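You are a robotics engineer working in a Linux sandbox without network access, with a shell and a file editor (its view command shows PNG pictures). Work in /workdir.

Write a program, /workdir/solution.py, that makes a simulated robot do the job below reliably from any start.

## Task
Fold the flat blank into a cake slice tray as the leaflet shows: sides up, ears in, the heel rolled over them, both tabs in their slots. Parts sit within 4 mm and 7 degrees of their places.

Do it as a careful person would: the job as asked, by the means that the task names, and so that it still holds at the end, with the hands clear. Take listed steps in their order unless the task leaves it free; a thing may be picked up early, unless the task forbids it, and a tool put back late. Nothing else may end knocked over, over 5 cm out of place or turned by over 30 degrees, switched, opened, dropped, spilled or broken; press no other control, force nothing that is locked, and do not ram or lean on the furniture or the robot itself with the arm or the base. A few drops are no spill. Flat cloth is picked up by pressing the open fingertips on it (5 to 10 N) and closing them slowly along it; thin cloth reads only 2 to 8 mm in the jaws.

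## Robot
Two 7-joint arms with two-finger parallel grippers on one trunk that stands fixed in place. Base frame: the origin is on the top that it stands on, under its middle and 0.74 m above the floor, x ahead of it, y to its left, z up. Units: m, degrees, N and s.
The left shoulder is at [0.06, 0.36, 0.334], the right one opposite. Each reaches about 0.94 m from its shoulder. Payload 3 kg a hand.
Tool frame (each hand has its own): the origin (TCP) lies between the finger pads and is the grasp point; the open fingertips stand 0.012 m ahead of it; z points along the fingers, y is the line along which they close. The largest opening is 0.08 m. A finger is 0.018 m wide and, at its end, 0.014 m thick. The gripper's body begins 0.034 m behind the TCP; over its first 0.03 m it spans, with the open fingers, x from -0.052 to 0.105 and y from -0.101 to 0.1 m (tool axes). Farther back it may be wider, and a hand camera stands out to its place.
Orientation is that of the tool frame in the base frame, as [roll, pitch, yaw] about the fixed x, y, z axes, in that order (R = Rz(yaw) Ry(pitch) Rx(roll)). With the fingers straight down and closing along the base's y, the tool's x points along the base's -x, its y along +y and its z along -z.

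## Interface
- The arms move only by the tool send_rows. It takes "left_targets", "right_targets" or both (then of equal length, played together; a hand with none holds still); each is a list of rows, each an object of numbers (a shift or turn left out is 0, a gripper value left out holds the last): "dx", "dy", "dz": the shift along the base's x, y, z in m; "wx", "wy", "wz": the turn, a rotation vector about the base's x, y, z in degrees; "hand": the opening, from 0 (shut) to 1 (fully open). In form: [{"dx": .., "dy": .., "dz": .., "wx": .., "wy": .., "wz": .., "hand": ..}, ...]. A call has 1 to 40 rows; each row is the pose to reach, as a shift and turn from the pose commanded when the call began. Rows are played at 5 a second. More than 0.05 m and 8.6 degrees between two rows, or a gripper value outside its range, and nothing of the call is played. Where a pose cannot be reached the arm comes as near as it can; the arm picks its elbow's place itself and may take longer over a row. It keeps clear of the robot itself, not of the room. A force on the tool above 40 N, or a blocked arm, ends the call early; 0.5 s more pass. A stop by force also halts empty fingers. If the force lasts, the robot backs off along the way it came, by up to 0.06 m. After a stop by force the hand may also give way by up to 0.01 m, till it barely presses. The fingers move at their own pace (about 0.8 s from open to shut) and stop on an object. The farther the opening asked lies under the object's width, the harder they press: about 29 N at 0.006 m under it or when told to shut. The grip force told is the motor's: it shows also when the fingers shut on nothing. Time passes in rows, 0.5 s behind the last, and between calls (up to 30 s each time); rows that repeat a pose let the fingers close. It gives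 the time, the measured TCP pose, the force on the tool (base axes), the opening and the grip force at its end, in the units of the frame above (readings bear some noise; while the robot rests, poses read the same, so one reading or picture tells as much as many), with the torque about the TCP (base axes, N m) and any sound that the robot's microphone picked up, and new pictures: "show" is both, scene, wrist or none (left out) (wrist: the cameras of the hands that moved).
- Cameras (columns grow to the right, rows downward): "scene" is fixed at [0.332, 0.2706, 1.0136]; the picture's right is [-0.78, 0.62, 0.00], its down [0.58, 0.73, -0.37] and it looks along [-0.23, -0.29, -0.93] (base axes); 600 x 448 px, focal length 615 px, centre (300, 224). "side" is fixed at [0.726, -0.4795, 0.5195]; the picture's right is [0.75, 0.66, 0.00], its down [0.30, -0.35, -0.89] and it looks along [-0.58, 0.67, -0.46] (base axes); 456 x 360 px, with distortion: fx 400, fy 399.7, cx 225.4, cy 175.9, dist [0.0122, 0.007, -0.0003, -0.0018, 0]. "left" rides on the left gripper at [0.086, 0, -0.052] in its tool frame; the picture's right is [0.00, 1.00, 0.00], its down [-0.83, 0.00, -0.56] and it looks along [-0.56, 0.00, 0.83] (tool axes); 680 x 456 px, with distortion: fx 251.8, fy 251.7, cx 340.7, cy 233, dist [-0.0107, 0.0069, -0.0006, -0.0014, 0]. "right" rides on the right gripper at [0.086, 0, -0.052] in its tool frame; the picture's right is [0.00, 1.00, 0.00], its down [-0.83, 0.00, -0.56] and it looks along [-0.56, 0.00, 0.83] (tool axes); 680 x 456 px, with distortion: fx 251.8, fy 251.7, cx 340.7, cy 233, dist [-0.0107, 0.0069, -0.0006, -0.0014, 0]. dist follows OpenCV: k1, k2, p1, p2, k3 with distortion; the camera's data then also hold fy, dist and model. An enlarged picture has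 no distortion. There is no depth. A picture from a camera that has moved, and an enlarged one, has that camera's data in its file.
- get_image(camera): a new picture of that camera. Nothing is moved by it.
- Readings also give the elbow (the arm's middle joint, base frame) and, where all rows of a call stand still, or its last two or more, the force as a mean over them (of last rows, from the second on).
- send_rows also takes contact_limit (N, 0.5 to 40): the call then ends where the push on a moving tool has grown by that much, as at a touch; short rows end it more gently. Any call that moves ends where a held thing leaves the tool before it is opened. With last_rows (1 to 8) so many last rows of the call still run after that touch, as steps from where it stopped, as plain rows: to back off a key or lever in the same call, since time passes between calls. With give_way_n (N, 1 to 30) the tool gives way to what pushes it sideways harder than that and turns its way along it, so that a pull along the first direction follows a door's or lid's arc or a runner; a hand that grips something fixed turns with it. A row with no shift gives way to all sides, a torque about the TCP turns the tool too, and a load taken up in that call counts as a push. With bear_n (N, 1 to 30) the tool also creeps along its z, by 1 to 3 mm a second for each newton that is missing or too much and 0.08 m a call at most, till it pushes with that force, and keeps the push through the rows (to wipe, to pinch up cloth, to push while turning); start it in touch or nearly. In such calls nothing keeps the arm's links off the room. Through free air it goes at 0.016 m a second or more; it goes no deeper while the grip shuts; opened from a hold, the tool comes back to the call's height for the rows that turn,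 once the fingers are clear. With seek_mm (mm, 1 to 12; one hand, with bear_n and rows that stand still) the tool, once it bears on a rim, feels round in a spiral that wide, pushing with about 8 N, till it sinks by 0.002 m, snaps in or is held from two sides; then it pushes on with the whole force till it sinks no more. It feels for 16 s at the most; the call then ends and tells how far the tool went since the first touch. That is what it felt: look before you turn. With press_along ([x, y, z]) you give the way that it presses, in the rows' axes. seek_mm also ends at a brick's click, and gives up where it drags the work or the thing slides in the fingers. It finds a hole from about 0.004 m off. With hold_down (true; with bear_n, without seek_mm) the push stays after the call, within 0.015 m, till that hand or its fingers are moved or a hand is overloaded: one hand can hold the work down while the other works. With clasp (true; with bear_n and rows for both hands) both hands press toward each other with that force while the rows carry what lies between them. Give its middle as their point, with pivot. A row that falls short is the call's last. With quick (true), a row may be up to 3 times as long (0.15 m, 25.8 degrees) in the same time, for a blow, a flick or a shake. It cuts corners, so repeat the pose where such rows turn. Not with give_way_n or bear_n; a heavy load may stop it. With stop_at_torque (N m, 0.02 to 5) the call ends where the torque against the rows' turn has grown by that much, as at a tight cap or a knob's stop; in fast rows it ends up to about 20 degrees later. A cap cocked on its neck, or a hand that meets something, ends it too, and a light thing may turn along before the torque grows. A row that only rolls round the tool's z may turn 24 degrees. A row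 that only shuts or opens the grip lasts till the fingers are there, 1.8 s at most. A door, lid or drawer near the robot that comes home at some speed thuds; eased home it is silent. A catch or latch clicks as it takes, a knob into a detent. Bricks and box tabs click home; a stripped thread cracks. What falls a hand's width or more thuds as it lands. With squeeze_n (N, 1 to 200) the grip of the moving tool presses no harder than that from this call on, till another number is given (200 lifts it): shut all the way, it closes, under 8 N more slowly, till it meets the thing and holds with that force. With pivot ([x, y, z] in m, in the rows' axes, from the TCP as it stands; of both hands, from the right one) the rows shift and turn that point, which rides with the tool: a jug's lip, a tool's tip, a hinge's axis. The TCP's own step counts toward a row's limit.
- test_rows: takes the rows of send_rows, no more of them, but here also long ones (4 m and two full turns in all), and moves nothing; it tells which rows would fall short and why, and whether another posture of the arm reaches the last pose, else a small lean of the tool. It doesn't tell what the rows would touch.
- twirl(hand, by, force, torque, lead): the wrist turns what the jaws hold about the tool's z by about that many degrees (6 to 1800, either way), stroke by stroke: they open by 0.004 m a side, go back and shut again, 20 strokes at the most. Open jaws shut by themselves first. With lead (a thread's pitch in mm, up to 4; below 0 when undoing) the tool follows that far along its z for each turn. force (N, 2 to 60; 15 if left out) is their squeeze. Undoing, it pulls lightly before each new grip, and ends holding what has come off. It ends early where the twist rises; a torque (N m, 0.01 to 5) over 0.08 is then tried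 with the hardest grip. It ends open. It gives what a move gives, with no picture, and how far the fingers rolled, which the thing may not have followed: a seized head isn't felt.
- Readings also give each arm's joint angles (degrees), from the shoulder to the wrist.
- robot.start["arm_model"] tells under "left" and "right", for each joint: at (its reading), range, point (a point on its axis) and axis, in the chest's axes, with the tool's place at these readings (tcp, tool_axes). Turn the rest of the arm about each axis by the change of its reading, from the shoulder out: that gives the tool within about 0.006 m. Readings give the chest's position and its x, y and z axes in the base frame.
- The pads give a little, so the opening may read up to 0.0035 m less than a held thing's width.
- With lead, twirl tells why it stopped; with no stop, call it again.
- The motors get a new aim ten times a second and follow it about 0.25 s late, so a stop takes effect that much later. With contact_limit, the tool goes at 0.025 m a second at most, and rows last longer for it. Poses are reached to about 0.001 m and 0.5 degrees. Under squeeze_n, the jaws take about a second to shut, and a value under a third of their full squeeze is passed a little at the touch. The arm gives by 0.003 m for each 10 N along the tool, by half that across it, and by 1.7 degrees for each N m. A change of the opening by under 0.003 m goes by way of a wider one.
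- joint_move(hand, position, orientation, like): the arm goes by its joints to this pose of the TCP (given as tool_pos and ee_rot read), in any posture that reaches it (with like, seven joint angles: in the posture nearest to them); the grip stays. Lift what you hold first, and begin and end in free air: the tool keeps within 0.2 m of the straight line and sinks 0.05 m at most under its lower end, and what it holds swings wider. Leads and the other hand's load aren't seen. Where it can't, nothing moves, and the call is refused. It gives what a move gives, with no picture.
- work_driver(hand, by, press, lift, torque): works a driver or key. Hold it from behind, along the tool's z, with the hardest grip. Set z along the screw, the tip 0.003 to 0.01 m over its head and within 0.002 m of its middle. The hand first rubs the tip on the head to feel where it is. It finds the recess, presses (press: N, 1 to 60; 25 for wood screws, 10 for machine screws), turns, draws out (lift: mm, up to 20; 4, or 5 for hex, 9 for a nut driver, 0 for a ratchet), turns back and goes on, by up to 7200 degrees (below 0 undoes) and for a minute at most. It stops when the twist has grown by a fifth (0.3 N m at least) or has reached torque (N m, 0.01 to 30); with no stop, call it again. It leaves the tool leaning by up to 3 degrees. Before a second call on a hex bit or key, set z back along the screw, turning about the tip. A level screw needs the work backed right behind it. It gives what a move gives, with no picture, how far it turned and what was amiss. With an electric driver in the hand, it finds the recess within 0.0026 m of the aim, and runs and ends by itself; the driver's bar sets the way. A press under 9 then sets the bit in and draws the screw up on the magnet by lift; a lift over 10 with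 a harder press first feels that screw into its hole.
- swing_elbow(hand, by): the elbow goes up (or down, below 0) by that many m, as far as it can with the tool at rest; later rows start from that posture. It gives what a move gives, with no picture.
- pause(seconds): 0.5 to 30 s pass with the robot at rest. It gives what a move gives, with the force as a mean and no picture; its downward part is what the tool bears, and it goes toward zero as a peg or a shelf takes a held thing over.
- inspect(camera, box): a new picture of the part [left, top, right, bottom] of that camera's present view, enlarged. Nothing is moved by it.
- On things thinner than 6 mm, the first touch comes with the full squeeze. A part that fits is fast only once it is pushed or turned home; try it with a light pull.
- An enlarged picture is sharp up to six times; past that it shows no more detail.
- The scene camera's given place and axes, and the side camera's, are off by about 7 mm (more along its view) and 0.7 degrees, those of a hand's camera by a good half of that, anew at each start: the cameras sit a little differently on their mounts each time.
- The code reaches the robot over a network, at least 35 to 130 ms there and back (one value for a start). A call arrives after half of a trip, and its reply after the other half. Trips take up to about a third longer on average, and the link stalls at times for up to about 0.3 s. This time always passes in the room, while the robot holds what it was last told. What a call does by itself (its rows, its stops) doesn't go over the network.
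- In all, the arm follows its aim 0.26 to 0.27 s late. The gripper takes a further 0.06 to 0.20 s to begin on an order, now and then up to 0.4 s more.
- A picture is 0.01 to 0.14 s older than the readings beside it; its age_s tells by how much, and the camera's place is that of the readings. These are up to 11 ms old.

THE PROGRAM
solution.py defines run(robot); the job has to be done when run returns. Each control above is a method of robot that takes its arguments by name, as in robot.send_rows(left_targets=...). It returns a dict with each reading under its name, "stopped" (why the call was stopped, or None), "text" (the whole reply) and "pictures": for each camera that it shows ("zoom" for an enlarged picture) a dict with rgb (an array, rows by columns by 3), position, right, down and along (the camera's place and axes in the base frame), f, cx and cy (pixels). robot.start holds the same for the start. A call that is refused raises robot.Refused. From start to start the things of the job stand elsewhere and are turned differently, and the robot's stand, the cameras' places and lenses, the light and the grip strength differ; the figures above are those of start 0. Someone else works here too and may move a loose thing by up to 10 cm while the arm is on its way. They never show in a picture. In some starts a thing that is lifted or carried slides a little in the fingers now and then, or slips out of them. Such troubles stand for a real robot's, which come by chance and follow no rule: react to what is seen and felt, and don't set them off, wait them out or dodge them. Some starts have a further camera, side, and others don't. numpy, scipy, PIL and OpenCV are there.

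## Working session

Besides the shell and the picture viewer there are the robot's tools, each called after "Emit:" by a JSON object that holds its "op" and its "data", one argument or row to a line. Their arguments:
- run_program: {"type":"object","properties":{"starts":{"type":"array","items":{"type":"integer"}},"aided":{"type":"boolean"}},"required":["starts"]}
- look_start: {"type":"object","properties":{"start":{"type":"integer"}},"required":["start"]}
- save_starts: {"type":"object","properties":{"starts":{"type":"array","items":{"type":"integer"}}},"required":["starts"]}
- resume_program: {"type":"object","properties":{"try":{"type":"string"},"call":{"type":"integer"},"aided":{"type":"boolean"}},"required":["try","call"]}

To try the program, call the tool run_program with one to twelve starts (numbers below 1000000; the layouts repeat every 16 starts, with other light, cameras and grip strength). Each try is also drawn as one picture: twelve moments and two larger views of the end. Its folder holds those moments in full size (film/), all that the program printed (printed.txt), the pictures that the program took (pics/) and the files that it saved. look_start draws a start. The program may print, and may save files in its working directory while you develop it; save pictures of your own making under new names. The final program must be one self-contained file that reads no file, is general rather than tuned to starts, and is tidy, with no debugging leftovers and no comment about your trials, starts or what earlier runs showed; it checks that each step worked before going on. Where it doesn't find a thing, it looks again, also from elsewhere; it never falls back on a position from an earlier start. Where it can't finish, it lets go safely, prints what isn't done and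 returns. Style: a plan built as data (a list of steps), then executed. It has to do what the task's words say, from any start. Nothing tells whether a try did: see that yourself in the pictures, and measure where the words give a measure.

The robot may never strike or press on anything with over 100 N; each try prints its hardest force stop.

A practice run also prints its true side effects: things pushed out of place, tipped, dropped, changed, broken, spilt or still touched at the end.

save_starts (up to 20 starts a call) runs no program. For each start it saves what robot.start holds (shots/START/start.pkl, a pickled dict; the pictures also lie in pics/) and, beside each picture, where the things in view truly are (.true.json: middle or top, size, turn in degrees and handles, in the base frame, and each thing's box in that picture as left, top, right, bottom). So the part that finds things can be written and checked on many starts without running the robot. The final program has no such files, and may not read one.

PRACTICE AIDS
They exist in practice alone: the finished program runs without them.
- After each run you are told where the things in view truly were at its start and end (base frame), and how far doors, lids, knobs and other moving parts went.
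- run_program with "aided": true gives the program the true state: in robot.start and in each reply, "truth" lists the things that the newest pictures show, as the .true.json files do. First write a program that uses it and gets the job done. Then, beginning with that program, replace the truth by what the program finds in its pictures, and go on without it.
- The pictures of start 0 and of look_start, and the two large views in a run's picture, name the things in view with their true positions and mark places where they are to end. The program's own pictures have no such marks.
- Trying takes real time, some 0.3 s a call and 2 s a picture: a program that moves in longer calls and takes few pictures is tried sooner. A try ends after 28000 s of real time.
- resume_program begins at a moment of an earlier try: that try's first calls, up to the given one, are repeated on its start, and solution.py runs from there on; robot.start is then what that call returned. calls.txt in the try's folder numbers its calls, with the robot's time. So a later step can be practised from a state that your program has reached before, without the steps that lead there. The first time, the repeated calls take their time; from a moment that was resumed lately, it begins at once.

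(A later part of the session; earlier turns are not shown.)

```bash
cd /workdir; cat src/a_geometry.py src/b_arm.py src/c_card.py
```

```text
"""Folds the flat blank into a cake slice tray.

One hand holds the card down while the other lifts and creases each side. Then the tip hand pinches both
sides upright, and the heel hand turns the ears in, rolls the heel over them and presses the tabs home.
The blank's frame: origin in the middle of the heel crease, u toward the tip, v to the left, z up.
"""
import copy
import itertools
import re
from contextlib import suppress

import cv2
import numpy as np
from scipy.ndimage import gaussian_filter1d
from scipy.signal import find_peaks
from scipy.sparse import coo_matrix
from scipy.sparse.csgraph import dijkstra
from scipy.spatial.transform import Rotation

HANDS = ('left', 'right')
OTHER = {'left': 'right', 'right': 'left'}
X, Y, Z = np.eye(3)


class Trouble(Exception):
    """A step did not come out as it should; balked is the hand and the posture, if the robot would not go there."""

    def __init__(self, text, balked=None):
        super().__init__(text)
        self.balked = balked


class Stopped(Trouble):
    """A move was stopped on its way."""


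class NoWay(Trouble):
    """A move could not be begun."""


# ---------------------------------------------------------------- poses

def unit(v):
    return np.asarray(v, float) / np.linalg.norm(v)


def rot(axis, degrees):
    return Rotation.from_rotvec(unit(axis) * np.radians(degrees)).as_matrix()


def pose(p, R=np.eye(3)):
    T = np.eye(4)
    T[:3, :3], T[:3, 3] = R, p
    return T


def flat(x, y, yaw):
    """One pose on the table, or many."""
    T = np.zeros(np.shape(x) + (4, 4)) + np.eye(4)
    c, s = np.cos(np.radians(yaw)), np.sin(np.radians(yaw))
    T[..., 0, 0], T[..., 0, 1], T[..., 1, 0], T[..., 1, 1], T[..., 0, 3], T[..., 1, 3] = c, -s, s, c, x, y
    return T


def grid(*ranges):
    return np.stack(np.meshgrid(*ranges, indexing='ij'), axis=-1).reshape(-1, len(ranges))


def yaw_of(T):
    return np.degrees(np.arctan2(T[..., 1, 0], T[..., 0, 0]))


def about(point, axis, degrees):
    R = rot(axis, degrees)
    return pose(point - R @ point, R)


def shifted(T, d):
    return pose(d) @ T


def moved(T, points):
    """Points (n, 3) carried by one pose or by each of many."""
    return points @ np.swapaxes(T[..., :3, :3], -1, -2) + T[..., None, :3, 3]


def turn_between(A, B):
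    return Rotation.from_matrix(B[:3, :3] @ A[:3, :3].T).as_rotvec()


def distance(A, B):
    return np.linalg.norm(A[:3, 3] - B[:3, 3]), np.degrees(np.linalg.norm(turn_between(A, B)))


def dense(poses, step=.03, turn=8):
    """The straight way through the poses, in steps of at most that length and turn."""
    way = [poses[0]]
    for A, B in zip(poses, poses[1:]):
        d, a = distance(A, B)
        n = max(1, int(np.ceil(max(d / step, a / turn) - 1e-9)))
        way += [pose(A[:3, 3] + (B - A)[:3, 3] * i / n, Rotation.from_rotvec(turn_between(A, B) * i / n).as_matrix() @ A[:3, :3])
                for i in range(1, n + 1)]
    return way


# ---------------------------------------------------------------- the arms and the room

def chain(*capsules):
    """Spheres (x, y, z, r) along capsules (one end, other end, r)."""
    spheres = []
    for a, b, r in capsules:
        n = int(np.ceil(np.linalg.norm(np.subtract(b, a)) / r)) + 1
        spheres += [[*p, r] for p in np.linspace(a, b, n)]
    return np.array(spheres)


def placed(T, spheres):
    P = moved(T, spheres[:, :3])
    return np.concatenate([P, np.broadcast_to(spheres[:, 3:], P.shape[:-1] + (1,))], axis=-1)


def apart(A, B):
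    """Least distance between two sets of spheres, for each leading index."""
    a, b = A[..., :3], B[..., :3]
    square = (a * a).sum(-1)[..., :, None] + (b * b).sum(-1)[..., None, :] - 2 * a @ np.swapaxes(b, -1, -2)
    return (np.sqrt(np.maximum(square, 0)) - A[..., :, None, 3] - B[..., None, :, 3]).min(axis=(-1, -2))


def off_capsules(spheres, capsules):
    least = np.inf
    for a, b, r in capsules:
        d, e = spheres[..., :3] - a, np.subtract(b, a)
        d = d - np.clip(d @ e / (e @ e), 0, 1)[..., None] * e
        least = np.minimum(least, (np.sqrt((d * d).sum(-1)) - spheres[..., 3]).min(-1) - r)
    return least


HAND = chain(((0, 0, -.15), (0, 0, -.135), .045), ((0, -.07, -.128), (0, .07, -.128), .025),
             ((0, -.082, -.056), (0, .082, -.056), .023), ((0, -.08, -.09), (0, .08, -.09), .025),
             ((-.036, 0, -.06), (-.036, 0, -.072), .02), ((.045, 0, -.088), (.06, 0, -.082), .015),
             ((.089, 0, -.069), (.089, 0, -.069), .02), ((0, -.045, -.005), (0, .045, -.005), .016))
POLE = (((0, 0, .01), (0, 0, .04), .05), ((-.07, 0, .1), (.05, 0, .1), .03), ((-.08, 0, .09), (-.08, 0, .1), .036),
        ((0, 0, .1), (-.18, 0, .85), .022), ((-.12, 0, .88), (-.08, 0, .88), .06))


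class Arm:
    """Kinematics and outline of one arm; q is an array (..., 7) of joint angles in radians."""

    def __init__(self, model, chest, hand):
        self.at = np.radians(model['at'])
        self.lo, self.hi = np.radians(np.array(model['range']).T)
        self.points = np.array(model['point']) + chest
        self.axes = np.array([unit(a) for a in model['axis']])
        self.skew = np.cross(np.eye(3), self.axes[:, None])
        self.tool = pose(np.array(model['tcp']) + chest, Rotation.from_matrix(np.array(model['tool_axes']).T).as_matrix())
        s, (x, y, _) = -1 if hand == 'left' else 1, self.points[0]
        upright = {1: chain(((0, -.078, 0), (0, .078, 0), .06), ((0, 0, .06), (0, 0, .22), .06)),
                   2: chain(((.04, .015 * s, .27), (.0825, .03 * s, .316), .06)),
                   3: chain(((.0825, -.06, .316), (.0825, .06, .316), .055), ((.055, -.02 * s, .35), (0, 0, .42), .056)),
                   4: chain(((0, .01 * s, .48), (0, .01 * s, .48), .056), ((0, .04 * s, .52), (0, .08 * s, .59), .038),
                            ((0, .085 * s, .62), (0, .08 * s, .7), .046)),
                   5: chain(((0, .04 * s, .7), (0, 0, .7), .05), ((-.044, 0, .7), (-.044, 0, .7), .048),
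                            ((-.088, 0, .675), (-.088, 0, .76), .046))}
        zero = self.links(np.zeros(7))
        self.parts = {k: placed(np.linalg.inv(zero[k]) @ pose(self.points[0]), S) for k, S in upright.items()}
        self.parts[6] = placed(self.tool, HAND)
        self.upper, self.wrist = (sum(len(self.parts[k]) for k in range(1, last)) for last in (3, 5))
        self.stand = (((x - .08, y, -.04), (x - .02, y, -.04), .094), ((x - .04, y, .06), (x, y, .06), .1),
                      ((x, y, .08), (x, y, .3), .068))
        self.foot = (((x, y, 0), (x, y, .12), .111), ((x - .1, y, .06), (x, y, .06), .11))     # no hand is let in here
        self.shoulder = (((x, y - .08, .334), (x, y + .08, .334), .074),)
        self.balked = np.zeros((0, 7))              # postures that the robot would not take or go on from
        self.inward = unit([.5, s, 0])
        self.library = self.gather()
        self.parked = self.solve(np.radians([[0, -30, 0, 130, 0, 70, 0]]), pose([.4, y, .47], rot(Y, 180)), 30)[0][0]

    def links(self, q):
        d = (q - self.at)[..., None, None]
        R = np.eye(3) + np.sin(d) * self.skew + (1 - np.cos(d)) * (self.skew @ self.skew)
        E = np.zeros(q.shape + (4, 4))
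        E[..., :3, :3], E[..., 3, 3] = R, 1
        E[..., :3, 3] = self.points - (R @ self.points[..., None])[..., 0]
        for i in range(1, 7):
            E[..., i, :, :] = E[..., i - 1, :, :] @ E[..., i, :, :]
        return E

    def place(self, q):
        return self.links(q)[..., 6, :, :] @ self.tool

    def spheres(self, q):
        E = self.links(q)
        return np.concatenate([placed(E[..., k, :, :], S) for k, S in self.parts.items()], axis=-2)

    def margin(self, q):
        return np.degrees(np.minimum(q - self.lo, self.hi - q).min(axis=-1))

    def solve(self, q, T, rounds=6):
        """The least joint motion from each q (n, 7) to its pose T, as the rows move the arm, and whether it gets there."""
        q, T = q.copy(), np.broadcast_to(T, (len(q), 4, 4))
        busy = np.arange(len(q))
        for i in range(rounds + 1):
            if not len(busy):
                break
            E = self.links(q[busy])
            C = E[:, 6] @ self.tool
            turn = Rotation.from_matrix(T[busy, :3, :3] @ C[:, :3, :3].transpose(0, 2, 1)).as_rotvec()
            e = np.c_[T[busy, :3, 3] - C[:, :3, 3], turn]
            off = np.linalg.norm(e, axis=1) > 5e-4
            busy, E, C, e = busy[off], E[off], C[off], e[off]
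            if i < rounds:
                a = (E[..., :3, :3] @ self.axes[..., None])[..., 0]
                p = (E[..., :3, :3] @ self.points[..., None])[..., 0] + E[..., :3, 3]
                J = np.concatenate([np.cross(a, C[:, None, :3, 3] - p), a], axis=2)
                d = (J @ np.linalg.solve(J.transpose(0, 2, 1) @ J + 1e-5 * np.eye(6), e[..., None]))[..., 0]
                d *= np.minimum(1, .4 / (np.abs(d).max(axis=1, keepdims=True) + 1e-9))
                q[busy] = np.clip(q[busy] + d, self.lo, self.hi)
        return q, ~np.isin(np.arange(len(q)), busy)

    def gather(self):
        """Clearly different postures with the fingers down near the table, for each distance from the shoulder."""
        library, random = {}, np.random.default_rng(0)
        for d in (.17, .2, .23, .26, .29, .33, .4, .48, .58):
            T = pose(self.points[0] * [1, 1, 0] + self.inward * d + .03 * Z, rot(X, 180))
            seeds = self.lo + (self.hi - self.lo) * random.uniform(.05, .95, (700, 7))
            q, there = self.solve(np.r_[seeds, seeds], np.repeat([T, T @ flat(0, 0, 180)], len(seeds), axis=0), 30)
            q, found = q[there & (q[:, 1] > 0)], []
            ease = np.minimum(q - self.lo, self.hi - q)[:, 1:6].min(axis=1)
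            for p in q[np.argsort(-ease)][:np.sum(ease > .05)]:
                if all(np.abs(p - other)[1:6].max() > .3 for other in found):
                    found.append(p)
            library[d] = np.array(found).reshape(-1, 7)
        return library

    def postures(self, T):
        """Postures that reach the poses T (n, 4, 4): for each the index of its pose, and the postures."""
        def bearing(T):
            d = T[..., :3, 3] - self.points[0]
            return np.arctan2(d[..., 1], d[..., 0])

        radii = np.array(list(self.library))
        nearest = np.abs(np.linalg.norm((T[:, :3, 3] - self.points[0])[:, :2], axis=1)[:, None] - radii).argmin(axis=1)
        owner = np.concatenate([[i] * len(self.library[radii[k]]) for i, k in enumerate(nearest)]).astype(int)
        q = np.vstack([self.library[radii[k]] for k in nearest])
        q[:, 0] += (bearing(T[owner]) - bearing(self.place(q))) * self.axes[0, 2]
        q[:, 6] -= np.radians(yaw_of(T[owner]) - yaw_of(self.place(q))) * np.sign(self.axes[6] @ self.tool[:3, 2])
        q[:, [0, 6]] = (q[:, [0, 6]] + np.pi) % (2 * np.pi) - np.pi
        within = self.margin(q) > -5
        q, there = self.solve(q[within], T[owner[within]])
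        there &= np.abs(q[:, 1]) > .04              # with the upper arm upright, two joints would share one axis
        return owner[within][there], q[there]


class Room:
    """What the arms and the card have to keep clear of."""

    LEAFLET = (.21, .193, .265, np.radians(30))     # half width, depth, height, lean
    SIDE, REAR, FRONT = .5, -.2, .52                # walls may stand this near
    WIDE = .6                                       # no arm goes farther to the side

    def __init__(self, arms):
        self.arms = arms
        self.leaflet = None                         # the middle of its front edge, x pointing behind it
        self.sides = [self.SIDE] * 2                # there is room at least this far to the left and to the right
        self.table = [-.04, .12]                    # the table reaches at least from and to these x

    def note_on_table(self, P):
        self.table = [min(self.table[0], P[:, 0].min()), max(self.table[1], P[:, 0].max())]

    def on_table(self, P):
        return np.minimum(P[..., 0] - self.table[0], self.table[1] - P[..., 0]).min(-1)

    def off_leaflet(self, S):
        half, depth, height, lean = self.LEAFLET
        if self.leaflet is None:
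            return (S[..., 2] - S[..., 3]).min(-1) - height
        P = (S[..., :3] - self.leaflet[:3, 3]) @ self.leaflet[:3, :3]
        face = np.maximum(P @ [-np.cos(lean), 0, np.sin(lean)], np.maximum(P[..., 2] - height, P[..., 0] - depth))
        side = np.abs(P[..., 1]) - half
        return (np.where((face > 0) & (side > 0), np.hypot(face, side), np.maximum(face, side)) - S[..., 3]).min(-1) - .003

    def gaps(self, S, hand=None):
        """Distances to the leaflet, each wall and the robot from the spheres of that arm, a hand alone (True) or the card."""
        x, y, _, r = np.moveaxis(S[..., 4 * (hand in HANDS):, :], -1, 0)
        front, (left, right) = max(self.FRONT, self.table[1]), self.sides
        walls = [(gap - r).min(-1) for gap in (x - self.REAR, front - x, left - y, right + y)]
        robot = off_capsules(S, POLE)
        for name, arm in self.arms.items():
            if name == hand:
                robot = np.min([robot, off_capsules(S[..., arm.upper:, :], arm.stand + arm.foot),
                                apart(S[..., :arm.upper, :], S[..., arm.wrist:, :]) - .045], axis=0)
            else:
                robot = np.minimum(robot, off_capsules(S, arm.stand + (arm.foot + arm.shoulder if hand else ())))
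        return [self.off_leaflet(S), *walls, robot]

    def clear(self, S, hand=None):
        return np.min(self.gaps(S, hand), axis=0)


# ---------------------------------------------------------------- the card

LENGTH, HALF, WALL, THICK = .175, .056, .06, .002
SLANT = np.degrees(np.arctan2(HALF, LENGTH))
FLAP = .124                                         # from the heel crease to the ends of the tabs
FOLDS = ('left side', 'right side', 'left ear', 'right ear', 'heel wall', 'wall top', 'inner wall')
FOLDED = np.array([90, 90, 90 + SLANT, 90 + SLANT, 90, 90, 90])


def side_frame(k):
    """At the heel's left (k = 1) or right corner: x along the side's crease to the tip, k times y outward."""
    return flat(0, k * HALF, -k * SLANT)


def cut_panels():
    """The panels of the flat blank: outline, the panel it hangs on, and its crease (a point, an axis)."""
    def outline(points, T=np.eye(4), k=1):
        return moved(T, np.c_[points, np.full(len(points), THICK / 2)] * [1, k, 1])

    def mirrored(*points):
        return outline(list(points) + [(u, -v) for u, v in points[::-1]])

    side = [(.002, 0), (.1837, 0), (.1835, .062), (.002, .0612)]
    ear = [(.002, .0032), (.002, .0597), (-.0274, .0577), (-.0452, .0477), (-.0452, .0032)]
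    corner = {k: moved(side_frame(k), np.array([[.002, k * .0012, 0]]))[0, :2] for k in (1, -1)}
    panels = [(outline([(0, HALF), (LENGTH, 0), (0, -HALF)]), None, None, None)]
    panels += [(outline(side, side_frame(k), k), 0, corner[k], k * side_frame(k)[:3, 0]) for k in (1, -1)]
    panels += [(outline(ear, side_frame(k), k), i, corner[k], side_frame(k)[:3, 1]) for i, k in ((1, 1), (2, -1))]
    panels += [(mirrored((0, .0572), (-.0605, .0572)), 0, [0, 0], Y),
               (mirrored((-.0605, .053), (-.065, .053)), 5, [-WALL, 0], Y),
               (mirrored((-.065, .0527), (-FLAP, .0342)), 6, [-.065, 0], Y)]
    return panels


def rim(outline, spacing):
    """Points round a flat convex outline, and at each the direction that points out of it."""
    points, outward = [], []
    for a, b in zip(outline, np.roll(outline, -1, axis=0)):
        n = int(np.linalg.norm(b - a) / spacing)
        out = unit(np.cross(b - a, np.cross(b - a, outline.mean(axis=0) - a)))
        points += [a + (b - a) * (i + .5) / n for i in range(n)]
        outward += [out] * n
    return np.reshape(points, (-1, 3)), np.reshape(outward, (-1, 3))


PANELS = cut_panels()
FACES = np.outer([.5, -.5], THICK * Z)


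class Card:
    """The card's place (x, y, yaw) and the angles of its folds."""

    def __init__(self, place, folds=(0,) * 7):
        self.state = np.r_[place, folds].astype(float)

    @property
    def frame(self):
        return flat(*self.state[:3])

    @property
    def folds(self):
        return self.state[3:]

    def put(self, T):
        self.state[:3] = T[0, 3], T[1, 3], yaw_of(T)

    def panels(self, T=None):
        """The pose of each panel."""
        poses = [self.frame if T is None else T]
        for (_, parent, point, axis), angle in zip(PANELS[1:], self.folds):
            poses.append(poses[parent] @ about(np.r_[point, THICK / 2], axis, angle))
        return np.array(poses)

    def rims(self, spacing):
        """Points round the panels, but not on flat creases, and their outward directions, in the blank's frame."""
        parts = [(T, *rim(panel[0], spacing)) for T, panel in zip(self.panels(np.eye(4)), PANELS)]
        P, out = np.vstack([moved(T, P) for T, P, _ in parts]), np.vstack([N @ T[:3, :3].T for T, _, N in parts])
        between = P[None] - P[:, None]
        facing = (out @ out.T < -.9) & (np.abs((between * out[:, None]).sum(-1)) < .012)
        free = ~(facing & (np.linalg.norm(between, axis=-1) < spacing)).any(axis=1)
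        return P[free], out[free]

    def dots(self):
        """The card's rims and corners as small spheres, in the blank's frame; what stands up is given more room."""
        P = np.vstack([self.rims(.03)[0]] + [moved(T, panel[0]) for T, panel in zip(self.panels(np.eye(4))[1:], PANELS[1:])])
        return np.c_[P, np.minimum(P[:, 2], .04) / 5]
```

```bash
cd /workdir; cat src/d_vision.py src/e_hands.py
```

```text
# ---------------------------------------------------------------- seeing

def green_level(hue):
    """The hue of the green top under this camera's colour cast: the highest common one, if it stands out from the greys."""
    counts, bins = np.histogram(hue, np.arange(-.5, .7, .005))
    common = bins[find_peaks(gaussian_filter1d(counts / hue.size, 2), prominence=.001)[0]]
    return np.median(hue[hue > common[-1] - .055]) if np.ptp(common) > .08 else common[-1] + .125


class View:
    """A picture, with a map of where it shows the green top; mount is the error of its camera's given place."""

    def __init__(self, picture, mount):
        self.picture, self.mount = picture, mount
        self.camera = pose(picture['position'], np.array([picture[k] for k in ('right', 'down', 'along')]).T)
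        self.rgb = np.asarray(picture['rgb'], np.float32)
        r, g, _ = cv2.split(cv2.GaussianBlur(self.rgb, (0, 0), 1))
        hue = (g - r) / (g + r + 20)
        self.green = np.clip((hue - green_level(hue)) / .07 + 1.45, 0, 1).astype(np.float32)

    def adrift(self):
        """The same view with a mount of its own, which a fit may change."""
        view = copy.copy(self)
        view.mount = self.mount.copy()
        return view

    def project(self, P, mount=None):
        """Pixels of the points P; far outside the picture for points that it can't show."""
        mount, p = self.mount if mount is None else mount, self.picture
        C = self.camera @ pose(mount[:3], Rotation.from_rotvec(mount[3:], degrees=True).as_matrix())
        d = (P - C[:3, 3]) @ C[:3, :3]
        x, y = (d[..., i] / np.maximum(d[..., 2], 1e-4) for i in (0, 1))
        k1, k2, p1, p2, k3 = p['dist'] if p.get('dist') is not None else np.zeros(5)
        r, a, b = np.minimum(x * x + y * y, 3.5), np.clip(x, -2, 2), np.clip(y, -2, 2)
        x, y = x * k + 2 * p1 * a * b + p2 * (r + 2 * a * a), y * k + p1 * (r + 2 * b * b) + 2 * p2 * a * b
        return np.stack([p['cx'] - .5 + p['f'] * x, p['cy'] - .5 + (p.get('fy') or p['f']) * y], axis=-1)

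    def shows(self, px, border=0):
        return ((px > border) & (px < np.array(self.green.shape[::-1]) - 1 - border)).all(axis=-1)

    def green_at(self, P):
        """1 where the points P lie on green, 0 where on something else, NaN outside the picture."""
        px = self.project(P)
        shown = self.shows(px)
        i = np.where(shown[..., None], px + .5, 0).astype(int)
        return np.where(shown, self.green[i[..., 1], i[..., 0]], np.nan)

    def cover(self, card, margin=0):
        """What the card covers of this picture, at four times its size; a margin round each panel is left out."""
        mask = np.zeros(np.multiply(self.green.shape, 4), np.uint8)
        for T, (outline, *_) in zip(card.panels(), PANELS):
            P, out = rim(outline, .01)
            P = P - margin * out if margin else np.r_[outline, P]
            corners = self.project(moved(T, np.vstack([P + f for f in FACES])))
            corners = corners[np.abs(corners).max(axis=1) < 6000]
            if len(corners):
                cv2.fillConvexPoly(mask, cv2.convexHull(np.int32(corners * 4 + 2)), 1)
        return mask

    def silhouette(self, card):
        """Points of the card that lie on its outline in this picture: panel, place in the flat blank, outward normal."""
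        mask, found = self.cover(card), []
        for i, (T, (outline, *_)) in enumerate(zip(card.panels(), PANELS)):
            P, out = rim(outline, .004)
            for f in FACES:
                px = self.project(moved(T, P + f))
                along = self.project(moved(T, P + f + 1e-4 * np.cross(out, Z))) - px
                normal = along[:, ::-1] * [1, -1] / (np.linalg.norm(along, axis=1, keepdims=True) + 1e-9)
                found += [np.c_[np.full(len(P), i), P + f, px, sign * normal] for sign in (1, -1)]
        found = np.vstack(found)
        found = found[self.shows(found[:, 4:6], 8)]
        for step, covered in ((.6, 0), (2.5, 0), (5, 0), (-1, 1)):
            i = np.int32((found[:, 4:6] + step * found[:, 6:]) * 4 + 2)
            found = found[mask[i[:, 1], i[:, 0]] == covered]
        return found[:, 0].astype(int), found[:, 1:4], found[:, 6:]

    def edges(self, px, normal, reach):
        """From each pixel along its normal, the nearest step from something else out to green: how far, or NaN."""
        def sample(image, offsets):
            at = (px[:, None] + offsets[..., None] * normal[:, None]).astype(np.float32)
            return cv2.remap(image, at[..., 0], at[..., 1], cv2.INTER_LINEAR, borderMode=cv2.BORDER_REPLICATE)

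        steps = np.arange(-reach - 2, reach + 2.1, .5)
        g = sample(self.green, steps)
        rising = (g[:, 4:-5] < .5) & (g[:, 5:-4] >= .5) & (g[:, :-9] < .3) & (g[:, 9:] > .7)
        rough = steps[4:-5][np.where(rising, np.abs(steps[4:-5]), np.inf).argmin(axis=1)] + .25
        colour = sample(self.rgb, rough[:, None] + np.arange(-2.5, 2.6, .5))
        change = colour[:, -1] - colour[:, 0]
        share = ((colour - colour[:, :1]) @ change[..., None])[..., 0] / ((change ** 2).sum(-1)[:, None] + 1e-6)
        fine = rough + 2.75 - .5 * np.clip(share, 0, 1).sum(axis=1)
        return np.where(rising.any(axis=1), np.where(np.abs(fine - rough) < 1.2, fine, rough), np.nan)


def search(views, rims, places, width):
    """Of the places (x, y, yaw), where a thing with these rims best shows against the green: place and score."""
    P, out = rims

    def scores(places, width):
        c, s = np.cos(np.radians(places[:, 2:])), np.sin(np.radians(places[:, 2:]))
        sides = [np.stack(np.broadcast_arrays(places[:, :1] + c * Q[:, 0] - s * Q[:, 1],
                                              places[:, 1:2] + s * Q[:, 0] + c * Q[:, 1], Q[:, 2]), axis=-1)
                 for Q in (P - width * out, P + width * out)]
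        inside, outside = (np.array([view.green_at(Q) for view in views]) for Q in sides)
        return np.nan_to_num(outside * (1 - inside)).max(axis=0).mean(axis=1) - np.nan_to_num(inside).max(axis=0).mean(axis=1)

    rough = np.concatenate([scores(part, width) for part in np.array_split(places, len(places) // 3000 + 1)])
    near = grid(np.linspace(-1, 1, 7) * width, np.linspace(-1, 1, 7) * width, np.linspace(-4, 4, 7))
    places = (places[np.argsort(-rough)[:30], None] + near).reshape(-1, 3)
    fine = (scores(places, width) + scores(places, width / 2) + scores(places, width / 4) / 2) / 2.5
    return places[fine.argmax()], fine.max()


def fit(views, card, doubt, mounts, play, reaches=(14, 7, 3, 2)):
    """Fits the card's state and the listed mounts to the outlines in the views; doubt and play: how far they may be off.

    Gives the card, what doubt is left, and the outline that agrees: its length in m and the patches of picture that it crosses.
    """
    guess, scale = np.r_[(card.state, *mounts)], np.r_[doubt, np.tile(np.repeat(play, 3), len(mounts))]
    x = np.zeros(len(guess))

    def unpack(x):
        state = guess + x * scale
        return Card(state[:3], state[3:10]), {id(m): part for m, part in zip(mounts, state[10:].reshape(-1, 6))}

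    def pixels(view, poses, fitted, panel, P):
        return view.project(moved(poses[panel], P[:, None])[:, 0], fitted.get(id(view.mount)))

    def misses(x):
        card, fitted = unpack(x)
        poses = card.panels()
        return np.concatenate([((pixels(view, poses, fitted, panel, P) - aim) * normal).sum(axis=1)
                               for view, panel, P, normal, aim in matches])

    for reach in reaches:
        card, matches = unpack(x)[0], []
        for view in views:
            panel, P, normal = view.silhouette(card)
            if len(P):
                px = pixels(view, card.panels(), {}, panel, P)
                off = view.edges(px, normal, reach)
                matches.append((view, *(a[~np.isnan(off)] for a in (panel, P, normal, px + off[:, None] * normal))))
        if not matches:
            return card, np.array(doubt), 0, 0
        for _ in range(4):
            miss = misses(x)
            J = np.column_stack([(misses(x + step) - miss) / 1e-3 for step in 1e-3 * np.eye(len(x))])
            weight = .3 / (1 + (miss / (reach / 3)) ** 2)
            stiffness = J.T @ (weight[:, None] * J) + np.eye(len(x))
            x = x - np.linalg.solve(stiffness, J.T @ (weight * miss) + x)
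        for mount in mounts:
            mount[:] = unpack(x)[1][id(mount)]
    patches = np.vstack([np.c_[np.full(len(aim), i), aim // 12] for i, (*_, aim) in enumerate(matches)])
    patches = patches[np.abs(misses(x)) < 1.5]
    left = np.sqrt(np.diag(np.linalg.inv(stiffness))) * scale
    return unpack(x)[0], left[:10], .004 * len(patches), len(np.unique(patches, axis=0))


def stray(views, card):
    """The share of a band just inside the card's outline where the views show green instead."""
    green = []
    for view in views:
        depth = cv2.distanceTransform(view.cover(card)[2::4, 2::4].copy(), cv2.DIST_L2, 3)
        inset = max(3.5, .003 * view.picture['f'] / view.camera[2, 3])
        sure = view.cover(card, .002)[2::4, 2::4] > 0       # close to the camera, a small error spans many pixels
        green += list(view.green[sure & (depth > inset) & (depth < 2 * inset)] > .85)
    return np.mean(green) if green else 1


def find_card(views, card, nearby=False):
    """Searches each view for the card, folded as it is believed to be, nearby or anywhere: the best place and its score."""
    P, out = card.rims(.03)
    middle = P.mean(axis=0) * [1, 1, 0]
    places = grid(np.arange(-.08, .45, .014), np.arange(-.35, .35, .014), np.arange(0, 360, 6))
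    if nearby:
        near = np.linspace(-.06, .06, 13)
        places = grid(near, near, np.arange(-28, 29, 4)) + np.r_[moved(card.frame, middle[None])[0, :2], card.state[2]]
    place, score = max((search([view], (P - middle, out), places, .012) for view in views), key=lambda found: found[1])
    T = flat(*place) @ pose(-middle)
    return np.array([T[0, 3], T[1, 3], place[2]]), score


def find_leaflet(views):
    """The pose of the middle of the leaflet's front edge, x pointing behind it, and how well it shows."""
    half, _, _, lean = Room.LEAFLET
    up = np.array([np.sin(lean), 0, np.cos(lean)])
    P = np.array([y * Y for y in np.linspace(.02 - half, half - .02, 16)] +
                 [k * half * Y + h * up for k in (1, -1) for h in np.linspace(.02, .06, 8)])
    out = np.array([-X] * 16 + [Y] * 8 + [-Y] * 8)
    places = np.r_[grid(np.arange(.2, .6, .016), np.arange(-.35, .35, .016), np.arange(-32, 33, 4)),
                   grid(np.arange(-.3, -.03, .016), np.arange(-.35, .35, .016), np.arange(148, 213, 4))]
    place, score = search(views, (P, out), places, .016)
    return flat(*place), score


# ---------------------------------------------------------------- where the hands go, in the blank's frame

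TIP, FINGER, OPEN = .0122, .014, .08                # fingertips ahead of the TCP, a finger's thickness, widest gap
LOW, HOVER, HIGH = .035, .09, .14                   # heights of the fingertips: over the flat card, the walls, a raised flap


def fingers(u, v, z, facing, lean=0):
    """The hand with the middle of its fingertips at (u, v, z), its camera toward facing, leaning back from +u."""
    R = rot(Y, -lean) @ rot(Z, facing) @ rot(X, 180)
    return pose(np.array([u, v, z]) - TIP * R[:, 2], R)


def knuckle(facing, u, z, gap=0, lean=0, v=0):
    """The hand, closing along u, with the outer edge of its front fingertip at (u, v, z)."""
    return fingers(*([u, v, z] - rot(Y, -lean) @ X * (gap / 2 + FINGER)), facing, lean)


def raised(T, z=HOVER):
    return shifted(T, (z + TIP - T[2, 3]) * Z)


def side_crease(k):
    """On a side's crease near the tip, x pointing across it to the floor of the tray."""
    return side_frame(k) @ flat(np.hypot(LENGTH, HALF) - .02, 0, -90 * k)


def hold_pose(k, facing, u, lean):
    """Open fingers on the floor and the heel wall, out of the way of side k and leaning away from it."""
    return pose([u, -k * .018, THICK + .009 * np.sin(np.radians(lean))], rot(X, k * lean)) @ fingers(0, 0, 0, facing, -.5)


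def ear_sweep(k, facing, angles):
    """Poses in which the front finger of the open hand has turned the ear by these angles."""
    poses = []
    for t in np.radians(180 - SLANT + np.asarray(angles)):
        along, ahead = np.array([np.cos(t), np.sin(t)]), np.array([-np.sin(t), np.cos(t)])
        u, v = [0, HALF] + .03 * along - (np.abs(ahead) @ [.006, .008] + .002) * ahead
        poses.append(fingers(u - (OPEN + FINGER) / 2, k * v, .042, facing))
    return poses


def heel_pinch(facing, lean, u=.0015):
    """The fingers astride the rolled heel, leaning about their pads."""
    return about(np.array([u, 0, .046]), Y, -lean) @ fingers(u, 0, .0335, facing)


class Way:
    """Poses that a hand goes through, from a hover on; which way it faces; and what counts against choosing it.

    Where it takes hold of the card, swing is how far it may turn the card before it looks again.
    """

    def __init__(self, poses, facing=0, flaw=0, swing=180):
        self.poses, self.facing, self.flaw, self.swing = poses, facing, flaw, swing


def drag_ways(spot, facings, flaw, swing):
    """Open fingers that stand on their edges on a flat panel."""
    poses = [spot @ flat(0, 0, facing) @ fingers(.009 * np.sign(lean), 0, THICK + .0023, 0, lean)
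             for facing in facings for lean in (10, -10)]
    return [Way([raised(T, .06), T], flaw=flaw, swing=swing) for T in poses]


TIP_GRIP = fingers(.165, 0, .0195, 0)
TIP_ENTRY = fingers(.2, 0, .0195, 0)
TIP_WAY = Way([raised(TIP_ENTRY), TIP_ENTRY, TIP_GRIP])
RESTING = .0153                                     # the fingertips are lower than this when the hand lies on the upright sides
ON_CREASE = drag_ways(pose(-.011 * X), (0, 180), 0, 90)
ON_FLAP = drag_ways(pose(-.051 * X), (0, 180), .25, 45) + drag_ways(pose(-.059 * X), (90, -90), .4, 35)
ON_SIDE = {k: drag_ways(side_frame(k) @ pose([.09, k * .022, 0]), (90, -90), .4, 35) for k in (1, -1)}
ON_FLOOR = drag_ways(pose(.06 * X), (90, -90), .4, 35)      # the last resort: here the fingers slip
TAB = .012                                          # a finger here meets one of the tabs

# Ways of the heel hand's knuckle: u, z, gap, lean, v.
RAISE_HEEL = [(-.13, .007, 0, 0, TAB), (-.122, .008, 0, 0, TAB), (-.114, .02, 0, 0, TAB), (-.104, .034, 0, 0, TAB),
              (-.092, .044, 0, 0, TAB), (-.078, .048, 0, 0, .008), (-.066, .051, 0, 0, .004), (-.056, .0625, 0, 0, 0),
              (-.042, .073, 0, 0, 0), (-.022, .081, .02, 4, 0), (0, .084, .05, 11, 0), (.022, .081, .07, 19, 0),
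              (.034, .077, .07, 24, 0)]
ROLL_HEEL = [RAISE_HEEL[-1], (.038, .0747, .05, 24, 0), (.043, .069, .039, 21, 0), (.044, .058, .034, 15, 0),
             (.04, .046, .029, 10, 0), (.034, .036, .023, 5, 0), (.028, .031, .016, 0, 0)]


def behind_heel(angle, below=.012, off=0, gap=OPEN):
    """The knuckle of a hand whose rear fingertip lies behind the top of the heel wall, so far below it and off it."""
    u, _, z = rot(Y, angle) @ X * -WALL + rot(Y, -24) @ [gap + FINGER - .002 - off, 0, -below]
    return u, max(z, .047), gap, 24, 0


def catch_heel(angle):
    """Takes a curled flap between the open fingers; the rear one raises the heel wall from that angle."""
    return [behind_heel(angle, -.05, .009), behind_heel(angle, off=.008), *(behind_heel(a) for a in np.linspace(angle, 65, 5))]


ROLL_CURLED = [behind_heel(65), behind_heel(76, .01), behind_heel(87, .007), behind_heel(87, .007, gap=.045), *ROLL_HEEL[2:]]


def side_ways(k):
    """The ways that the tip hand and the heel hand may take while side k is creased, and the handles that are left then."""
    lifting = [side_crease(k) @ knuckle(90 * k, u, z) for u, z in ((-.065, HOVER), (-.065, 0), (.025, .04), (-.04, .08))]
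    holds = [(hold_pose(k, facing, u, lean), facing, flaw) for facing in (90, -90)
             for u, lean, flaw in ((-.01, 0, 0), (-.025, 0, .002), (-.01, 14, .002))]
    holding = [Way([raised(T, z), T], facing, flaw + .004 * (z == LOW)) for T, facing, flaw in holds for z in (HOVER, LOW)]
    return [Way(lifting)], holding, ON_FLAP + (ON_SIDE[-1] if k == 1 else [TIP_WAY])


def ears_way(facing):
    left, right = (ear_sweep(k, facing, (-15, 50, 110, 166)) for k in (1, -1))
    return Way([fingers(-.06, 0, HOVER, facing), raised(left[0], .08), *left, *right[::-1], raised(right[0], .08)], facing)


def heel_way(facing):
    points = (-.136, .06), (-.136, 0), RAISE_HEEL[6], RAISE_HEEL[-1], ROLL_HEEL[3]
    return Way([fingers(-.08, 0, HIGH, facing), *(knuckle(facing, *point) for point in points), heel_pinch(facing, -3)], facing)


SIDE_WAYS = {k: side_ways(k) for k in (1, -1)}
EARS_WAYS, HEEL_WAYS = (([TIP_WAY], [way(facing) for facing in (90, -90)], []) for way in (ears_way, heel_way))
```

```bash
cd /workdir; cat src/f_plan.py src/g_rig.py
```

```text
# ---------------------------------------------------------------- planning

ENOUGH = .02        # ease: clearance in m, with 6 degrees to a joint's limit counting as 0.01; more than this gains nothing
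ONE_MORE_MOVE = .008


def follow(room, hand, q, poses):
    """Joint angles (n, K, 7) from the postures q along the poses (n, K, 4, 4), and the least ease so far (0: failed)."""
    arm = room.arms[hand]
    track, ease = np.zeros(poses.shape[:2] + (7,)), np.zeros(poses.shape[:2])
    alive, least = np.arange(len(q)), np.full(len(q), ENOUGH)
    for k in range(poses.shape[1]):
        if not len(alive):
            break
        p, there = arm.solve(q, poses[alive, k])
        least = np.minimum(least, np.minimum(room.clear(arm.spheres(p), hand), (arm.margin(p) - 3) / 600))
        least = np.minimum(least, (np.abs(p[:, None] - arm.balked).max(axis=2).min(axis=1, initial=np.inf) - .06) / 50)
        good = there & (np.abs(p - q).max(axis=1) < .6) & (least > 0)
        alive, q, least = alive[good], p[good], least[good]
        track[alive, k], ease[alive, k] = q, least
    return track, ease


def tracks(room, hand, frames, way):
    """All the ways in which the arm can follow a way given in each of the frames: frame's index, joint angles, ease."""
    poses = frames[:, None] @ np.array(dense(way, .05, 20))
    free = np.flatnonzero(room.clear(placed(poses, HAND), True).min(axis=1) > 0)
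    owner, q = room.arms[hand].postures(poses[free, 0]) if len(free) else (free, np.zeros((0, 7)))
    track, ease = follow(room, hand, q, poses[free[owner]])
    done = ease[:, -1] > 0
    return free[owner][done], track[done], ease[done, -1]


def worth(ease):
    """What a margin is worth: little room counts the more against a choice."""
    return ease - 1.5 * np.maximum(.008 - ease, 0)


def choices(room, hand, frames, ways, now, holding=False):
    """For each frame in which the arm can go one of the ways, its best few choices: ease, cost, way, postures on it."""
    found = {}
    for way in ways:
        for i, track, ease in zip(*tracks(room, hand, frames, way.poses)):
            cost = way.flaw + 3e-4 * np.abs(track[0] - now).sum() + .006 * holding
            found.setdefault(i, []).append((ease, cost, way, track[np.linspace(0, len(track) - 1, 8).round().astype(int)]))
    if holding:
        leaving = room.arms[hand].place(now) @ np.linalg.inv(TIP_GRIP) @ np.array(dense(TIP_WAY.poses[::-1], .05))
        ease = follow(room, hand, now[None], leaving[None])[1]
        found.setdefault(0, []).append((ease[0, -1], 0, ways[0], np.tile(now, (8, 1))))
    return {i: sorted(some, key=lambda choice: choice[1] - worth(choice[0]))[:8] for i, some in found.items()}


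class Setup:
    """The place of the card, which hand works at its tip, the heel hand's way, and the postures that both begin in."""

    def __init__(self, ways, frame, tip, way, postures, ease, merit):
        self.ways, self.frame, self.way, self.postures, self.ease, self.merit = ways, frame, way, postures, ease, merit
        self.tip, self.heel, self.facing = tip, OTHER[tip], way.facing


def setups(room, ways, frames, limits, floors, now, gripping=None):
    """The best setup in each frame that has one of more merit than its floor; limits is the ease of the card itself."""
    best, floors, n = {}, floors.copy(), -len(HAND)
    for tip, toward in (('left', 1), ('right', -1)):
        heel, own = OTHER[tip], np.flatnonzero(frames[:, 1, 0] * toward > -.4)
        at_tip = choices(room, tip, frames[own], ways[0], now[tip], gripping == tip and len(own) == 1)
        own, at_tip = own[list(at_tip)], list(at_tip.values())
        for j, at_heel in choices(room, heel, frames[own], ways[1], now[heel]).items():
            i = own[j]
            pairs = [(min(a[0], b[0], limits[i]), a[1] + b[1], b[2], a[3], b[3]) for a in at_tip[j] for b in at_heel]
            for ease, cost, way, tip_track, heel_track in sorted(pairs, key=lambda pair: pair[1] - worth(pair[0])):
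                if worth(ease) - cost <= floors[i]:
                    break
                A, B = room.arms[tip].spheres(tip_track), room.arms[heel].spheres(heel_track)
                A, hand, B = A[:, :n].reshape(-1, 4), A[:, n:].reshape(-1, 4), (B.reshape(-1, 4), B[:, :n].reshape(-1, 4))
                between = min(apart(A, B[0]), apart(hand, B[1]))    # the ways themselves keep the hands apart
                cost += max(.025 - between, 0)
                if between > .013 and ease > 0 and worth(ease) - cost > floors[i]:
                    floors[i] = worth(ease) - cost
                    best[i] = Setup(ways, frames[i], tip, way, {tip: tip_track[0], heel: heel_track[0]}, ease, floors[i])
    return best


def best_setup(room, card, ways, following, frames, costs, now, gripping=None):
    """The setup of most merit, less its cost, where the card lies (the first frame) or in another; None if there is none.

    A place that also serves the following ways saves moving the card once more; one where no hand can move it is a trap.
    """
    def trap(frame):
        eases = (tracks(room, hand, frame[None], way.poses)[2] for way in ways[2] for hand in HANDS)
        return ways[2] and not any((ease > .003).any() for ease in eases)

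    limits = np.minimum(room.clear(placed(frames, card.dots())), room.on_table(moved(frames, PANELS[0][0]))) + .012
    limits[0] += .008                               # the card lies there already
    order = np.array([i for i in np.argsort(costs) if limits[i] > .004], int)
    best, value = None, -1
    for batch in np.array_split(order, len(order) // 150 + 1):
        if not len(batch) or value > ENOUGH - costs[batch[0]] - .004:
            break
        found = setups(room, ways, frames[batch], limits[batch], value + costs[batch], now, gripping)
        batch, found = batch[list(found)], list(found.values())
        if following and found:
            floors = np.array([setup.merit - ONE_MORE_MOVE for setup in found])
            later = setups(room, following, frames[batch], limits[batch], floors, found[floors.argmax()].postures)
            for j, setup in enumerate(found):
                setup.merit = min(setup.merit, later[j].merit) if j in later else floors[j]
        for i, setup in zip(batch, found):
            if setup.merit - costs[i] > value and not trap(setup.frame):
                best, value = setup, setup.merit - costs[i]
    return best


class Roads:
    """The ways along which the card can slide over the table, on a grid of places of its middle."""

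    RANGES = np.arange(-.08, .45, .02), np.arange(-.3, .31, .02), np.arange(0, 360, 10)
    MIDDLE = np.array([.03, 0, 0])
    SWING = np.radians(.15)                         # m of way that a degree of turn counts as

    def __init__(self, room, card, spots):
        self.frames = flat(*grid(*self.RANGES).T) @ pose(-self.MIDDLE)
        gap = np.zeros(len(self.frames))
        for part in np.array_split(np.arange(len(gap)), 10):
            T = self.frames[part]
            S = placed(T, card.dots())
            hand = np.max([room.clear(placed(T @ spot, HAND), True) for spot in spots], axis=0)
            leaflet, table = room.off_leaflet(S), room.on_table(moved(T, PANELS[0][0]))
            gap[part] = np.min([room.clear(S) + .012, leaflet * 3, leaflet + .002, hand, table + .01], axis=0)
        toll = 1 + (np.maximum(.022 - gap, 0) / .008) ** 2
        shape = [len(r) for r in self.RANGES]
        cell = grid(*map(np.arange, shape))
        edges = []
        for step in grid(*[(-1, 0, 1)] * 3)[14:]:
            a = np.flatnonzero(((cell + step >= 0) & (cell + step < shape))[:, :2].all(axis=1))
            b = np.ravel_multi_index((cell[a] + step).T, shape, mode='wrap')
            edges.append((np.linalg.norm(step * [.02, .02, 10 * self.SWING]) * (toll[a] + toll[b]) / 2, a, b))
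        length, a, b = map(np.concatenate, zip(*edges))
        self.graph = coo_matrix((length, (a, b)), shape=(len(gap),) * 2).tocsr()

    def way_length(self, A, B):
        turn = (yaw_of(A) - yaw_of(B) + 180) % 360 - 180
        return np.hypot(np.linalg.norm(moved(A - B, self.MIDDLE[None])[..., 0, :], axis=-1), turn * self.SWING)

    def costs(self, frame):
        """For each place, the cost of the way from frame, and the place before it on that way."""
        return dijkstra(self.graph, False, self.way_length(self.frames, frame).argmin(), True)

    def routes(self, frame, goal):
        """The best way from frame toward goal, in steps; and then short ways in all directions, the most promising first."""
        (cost, before), off = self.costs(goal), self.way_length(self.frames, frame)
        way = [off.argmin()]
        while before[way[-1]] >= 0:
            way.append(before[way[-1]])
        yield np.array(dense([frame, *self.frames[way[1:-1]], goal], .02, 8)[:16])
        for i in sorted(np.flatnonzero((off > .012) & (off < .05)), key=lambda i: cost[i]):
            yield np.array(dense([frame, self.frames[i]], .02, 8))


def joint_route(room, card, hand, start, goal, other, seed):
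    """Postures from start to goal between which the arm can go straight, clear of the room, the card and the other arm."""
    arm, obstacles = room.arms[hand], (room.arms[OTHER[hand]].spheres(other), placed(card.frame, card.dots()))

    def gaps(q):
        S = arm.spheres(q)
        return np.stack(room.gaps(S, hand) + [apart(S, O) for O in obstacles] + [(S[..., 2] - S[..., 3]).min(-1) - .05], axis=-1)

    def line(a, b):
        return np.linspace(a, b, int(np.abs(b - a).max() / .04) + 2)

    def free(q):
        """Where an end is tighter than is wanted, the way has to gain room as it leaves that end."""
        need = (at_ends + np.abs(q[:, None] - ends).max(axis=-1)[..., None] * wanted * 2).min(axis=1) - .001
        return (gaps(q) >= np.minimum(need, wanted)).all(axis=-1)

    def advance(tree, toward):
        """Grows the tree toward a posture as far as it is free; True if it gets there."""
        nearest = min(tree, key=lambda way: np.abs(way[-1] - toward).sum())
        q = line(nearest[-1], toward)
        blocked = np.flatnonzero(~free(q))
        if not len(blocked) or blocked[0] > 2:
            tree.append(nearest + [q[blocked[0] - 2 if len(blocked) else -1]])
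        return not len(blocked)

    def shortened(way):
        for _ in range(40):
            (a, b), (s, t) = np.sort(random.choice(len(way) - 1, 2, replace=False)), random.uniform(size=2)
            p, q = way[a] + s * (way[a + 1] - way[a]), way[b] + t * (way[b + 1] - way[b])
            if free(line(p, q)).all():
                way = way[:a + 1] + [p, q] + way[b + 1:]
        kept = [0]
        while kept[-1] < len(way) - 1:
            i = kept[-1]
            kept.append(next((j for j in range(len(way) - 1, i + 1, -1) if free(line(way[i], way[j])).all()), i + 1))
        return [way[j] for j in kept]

    ends, random = np.array([start, goal]), np.random.default_rng(seed)
    at_ends = gaps(ends)
    short = np.abs(goal - start).max() < .8
    if not seed and short and (gaps(line(start, goal)) > np.minimum(at_ends.min(axis=0), .015) - .002).all():
        return [start, goal]
    low, high = np.maximum(ends.min(axis=0) - .7, arm.lo + .1), np.minimum(ends.max(axis=0) + .7, arm.hi - .1)
    for wanted in np.outer([1, .5, .25], [.03, .01, .01, .01, .01, .015, .035, .02, .02]):
        if not seed and free(line(start, goal)).all():
            return [start, goal]
        trees, found = ([[start]], [[goal]]), []
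        for i in range(800):
            grown, rest = trees if i % 2 else trees[::-1]
            advance(grown, random.uniform(low, high))
            if len(grown) > 1 and advance(rest, grown[-1][-1]):
                found.append(shortened(trees[0][-1] + trees[1][-1][-2::-1]))
                trees = [[start]], [[goal]]
                if len(found) == 4:
                    break
        if found:
            return min(found, key=lambda way: np.abs(np.diff(way, axis=0)).sum())
    raise NoWay(f'the {hand} arm has no free way', (hand, goal))


# ---------------------------------------------------------------- the robot

STIFFNESS = 3300                                    # N for each m that an arm gives along its tool
ROW = ('dx', 'dy', 'dz', 'wx', 'wy', 'wz', 'hand')


class Rig:
    """The robot's controls, in terms of poses; every move is given from the pose that was last measured."""

    def __init__(self, robot):
        self.robot, self.now = robot, dict(robot.start)
        self.arms = {hand: Arm(self.now['arm_model'][hand], np.array(self.now['chest position']), hand) for hand in HANDS}
        self.mounts = {camera: np.zeros(6) for camera in self.now['pictures']}
        self.holds = {}                             # the force that a hand is to keep pressing with
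        self.clicks = 0

    def call(self, control, **arguments):
        try:
            reply = getattr(self.robot, control)(**arguments)
        except self.robot.Refused as refusal:
            raise NoWay(f'{control} was refused: {refusal}') from None
        self.now.update(reply)
        self.clicks += ''.join(re.findall('heard:.*', reply['text'])).count('click')
        return reply

    def pose(self, hand):
        turn = Rotation.from_euler('xyz', self.now[hand + '_ee_rot'], degrees=True)
        return pose(self.now[hand + '_tool_pos'], turn.as_matrix())

    def joints(self, hand):
        return np.radians(self.now[hand + '_joint angles'])

    def force(self, hand):
        return np.array(self.now[hand + '_ft_force'])

    def gap(self, hand):
        return self.now[hand + '_finger_gap']

    def view(self, camera):
        return View(self.call('get_image', camera=camera)['pictures'][camera], self.mounts[camera])

    def play(self, hand, poses, gaps=None, carrying=False, jolts=0, **options):
        """One row for each pose. The rows go on where the card has only come free of the fingers, and after so many jolts."""
        gaps, first, releases = np.broadcast_to(np.nan if gaps is None else gaps, len(poses)), 0, 0 if carrying else 3
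        while first < len(poses):
            here, rows = self.pose(hand), []
            for T, gap in zip(poses[first:first + 40], gaps[first:]):
                values = [*(T - here)[:3, 3], *np.degrees(turn_between(here, T)), np.clip(gap / OPEN, 0, 1)]
                rows.append({name: float(x) for name, x in zip(ROW, values) if not np.isnan(x)})
            stopped = self.call('send_rows', **{hand + '_targets': rows}, **options)['stopped'] or ''
            releases, jolts = releases - ('left the tool' in stopped), jolts - (bool(stopped) and 'left the tool' not in stopped)
            if min(releases, jolts) < 0:
                raise Stopped(f'the {hand} hand {stopped}')
            if stopped and OTHER[hand] in self.holds:       # a stop slackens both arms
                self.press(OTHER[hand], self.holds.pop(OTHER[hand]))
            row = re.search(r'row (\d+)', stopped)
            first += max(int(row[1]) - 2, 0) if row else 40

    def go(self, hand, *poses, gap=None, step=.025, turn=6, **options):
        """Straight through the poses."""
        self.play(hand, dense([self.pose(hand), *poses], step, turn)[1:], gap, **options)
        if max(np.divide(distance(self.pose(hand), poses[-1]), [.012, 6])) > 1:
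            raise Trouble(f'the {hand} hand falls short of its way', (hand, self.joints(hand)))

    def trace(self, hand, frame, facing, points):
        """Leads the knuckle slowly through points (u, z, gap, lean, v) of a frame, from the first one on."""
        rows = np.vstack([np.linspace(a, b, int(np.max(np.abs(np.subtract(b, a)) / [.003, .003, .008, 3, .003])) + 2)[1:]
                          for a, b in zip(points, points[1:])])
        self.play(hand, [frame @ knuckle(facing, *row) for row in rows], rows[:, 2])

    def nudge(self, hand, by, **options):
        self.go(hand, shifted(self.pose(hand), by), **options)

    def jaws(self, hand, gap, **options):
        self.play(hand, [self.pose(hand)] * 5, gap, **options)

    def press(self, hand, force, farthest=.02):
        """Pushes down, in small steps, till the hand bears that force."""
        lowest = self.pose(hand)[2, 3] - farthest
        for _ in range(20):
            missing = force - self.force(hand)[2]
            if missing < 1.5:
                self.holds[hand] = force
                return
            if self.pose(hand)[2, 3] < lowest:
                break
            self.nudge(hand, -Z * min(.003, missing / 4000), jolts=1)
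        raise Trouble(f'the {hand} hand finds nothing to press on')

    def unload(self, hand):
        """Takes back what the arm has given while it pressed down, so that the hand stays where it is without a load."""
        self.holds.pop(hand, None)
        for _ in range(2):
            if self.force(hand)[2] > 2.5:
                self.nudge(hand, Z * (self.force(hand)[2] / STIFFNESS + .0005))

    def skim(self, hand, T):
        """Lowers the fingertips to within a mm of the table, over the pose T, but not onto it: there they would judder."""
        self.go(hand, raised(T, .007))
        self.go(hand, raised(T, .0025), step=.002, jolts=1)
        for _ in range(12):
            if self.force(hand)[2] > 1.8:
                self.nudge(hand, .0006 * Z)
            elif self.pose(hand)[2, 3] > TIP + .00105:
                self.nudge(hand, -Z * max(.0005, self.pose(hand)[2, 3] - TIP - .002), jolts=1)
        if self.pose(hand)[2, 3] > TIP + THICK:
            raise Trouble(f'the {hand} hand does not get down to the table', (hand, self.joints(hand)))

    def touch(self, hand, way, force, farthest):
        """Creeps that way till the hand pushes with about that force."""
        start, idle = self.pose(hand)[:3, 3], self.force(hand)
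        for _ in range(5):
            self.play(hand, [self.pose(hand)] * 6, bear_n=force, press_along=way.tolist())
            if (self.pose(hand)[:3, 3] - start) @ way > farthest:
                break
            if (idle - self.force(hand)) @ way > force / 2:
                return
        raise Trouble(f'the {hand} hand does not meet the edge of the card')

    def toward(self, hand, goal):
        """Goes straight to a pose, or as far toward it as the arm can."""
        arm, q, last = self.arms[hand], self.joints(hand)[None], self.pose(hand)
        for T in dense([last, goal], .01)[1:]:
            q, there = arm.solve(q, T)
            if not there[0] or arm.margin(q)[0] < min(3, arm.margin(self.joints(hand)) - .5):
                break
            last = T
        if distance(last, self.pose(hand))[0] > .003:
            self.play(hand, dense([self.pose(hand), last], .025)[1:])

    def lift(self, hand, z=HOVER):
        self.unload(hand)
        if self.pose(hand)[2, 3] < z + TIP:
            self.toward(hand, raised(self.pose(hand), z))

    def hop(self, hand, q):
        arm = self.arms[hand]
        T = arm.place(q)
        reply = self.call('joint_move', hand=hand, position=T[:3, 3].tolist(), like=np.degrees(q).tolist(),
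                          orientation=Rotation.from_matrix(T[:3, :3]).as_euler('xyz', degrees=True).tolist())
        if reply['stopped']:
            raise Trouble(f'the {hand} arm {reply["stopped"]}')
        if np.abs(self.joints(hand) - q).max() > .6 or np.abs(arm.spheres(self.joints(hand)) - arm.spheres(q)).max() > .045:
            raise NoWay(f'the {hand} arm took another posture')

    def travel(self, room, card, hand, goal):
        """Takes the arm to a posture through free air, in hops that are short enough to be nearly straight."""
        self.lift(hand)
        for attempt in range(3):
            if np.abs(self.joints(hand) - goal).max() < .08 and distance(self.pose(hand), self.arms[hand].place(goal))[0] < .004:
                return
            way = joint_route(room, card, hand, self.joints(hand), goal, self.joints(OTHER[hand]), attempt)
            try:
                for a, b in zip(way, way[1:]):
                    hops = np.abs((b - a) * [1.3, 1.3, 1.3, 1.3, 1, 1, .6]).max() * (1 + attempt) / 1.1
                    for q in np.linspace(a, b, int(hops) + 2)[1:]:
                        self.hop(hand, q)
                return
            except NoWay:
                continue
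        raise NoWay(f'the {hand} arm does not get to its posture', (hand, goal))
```

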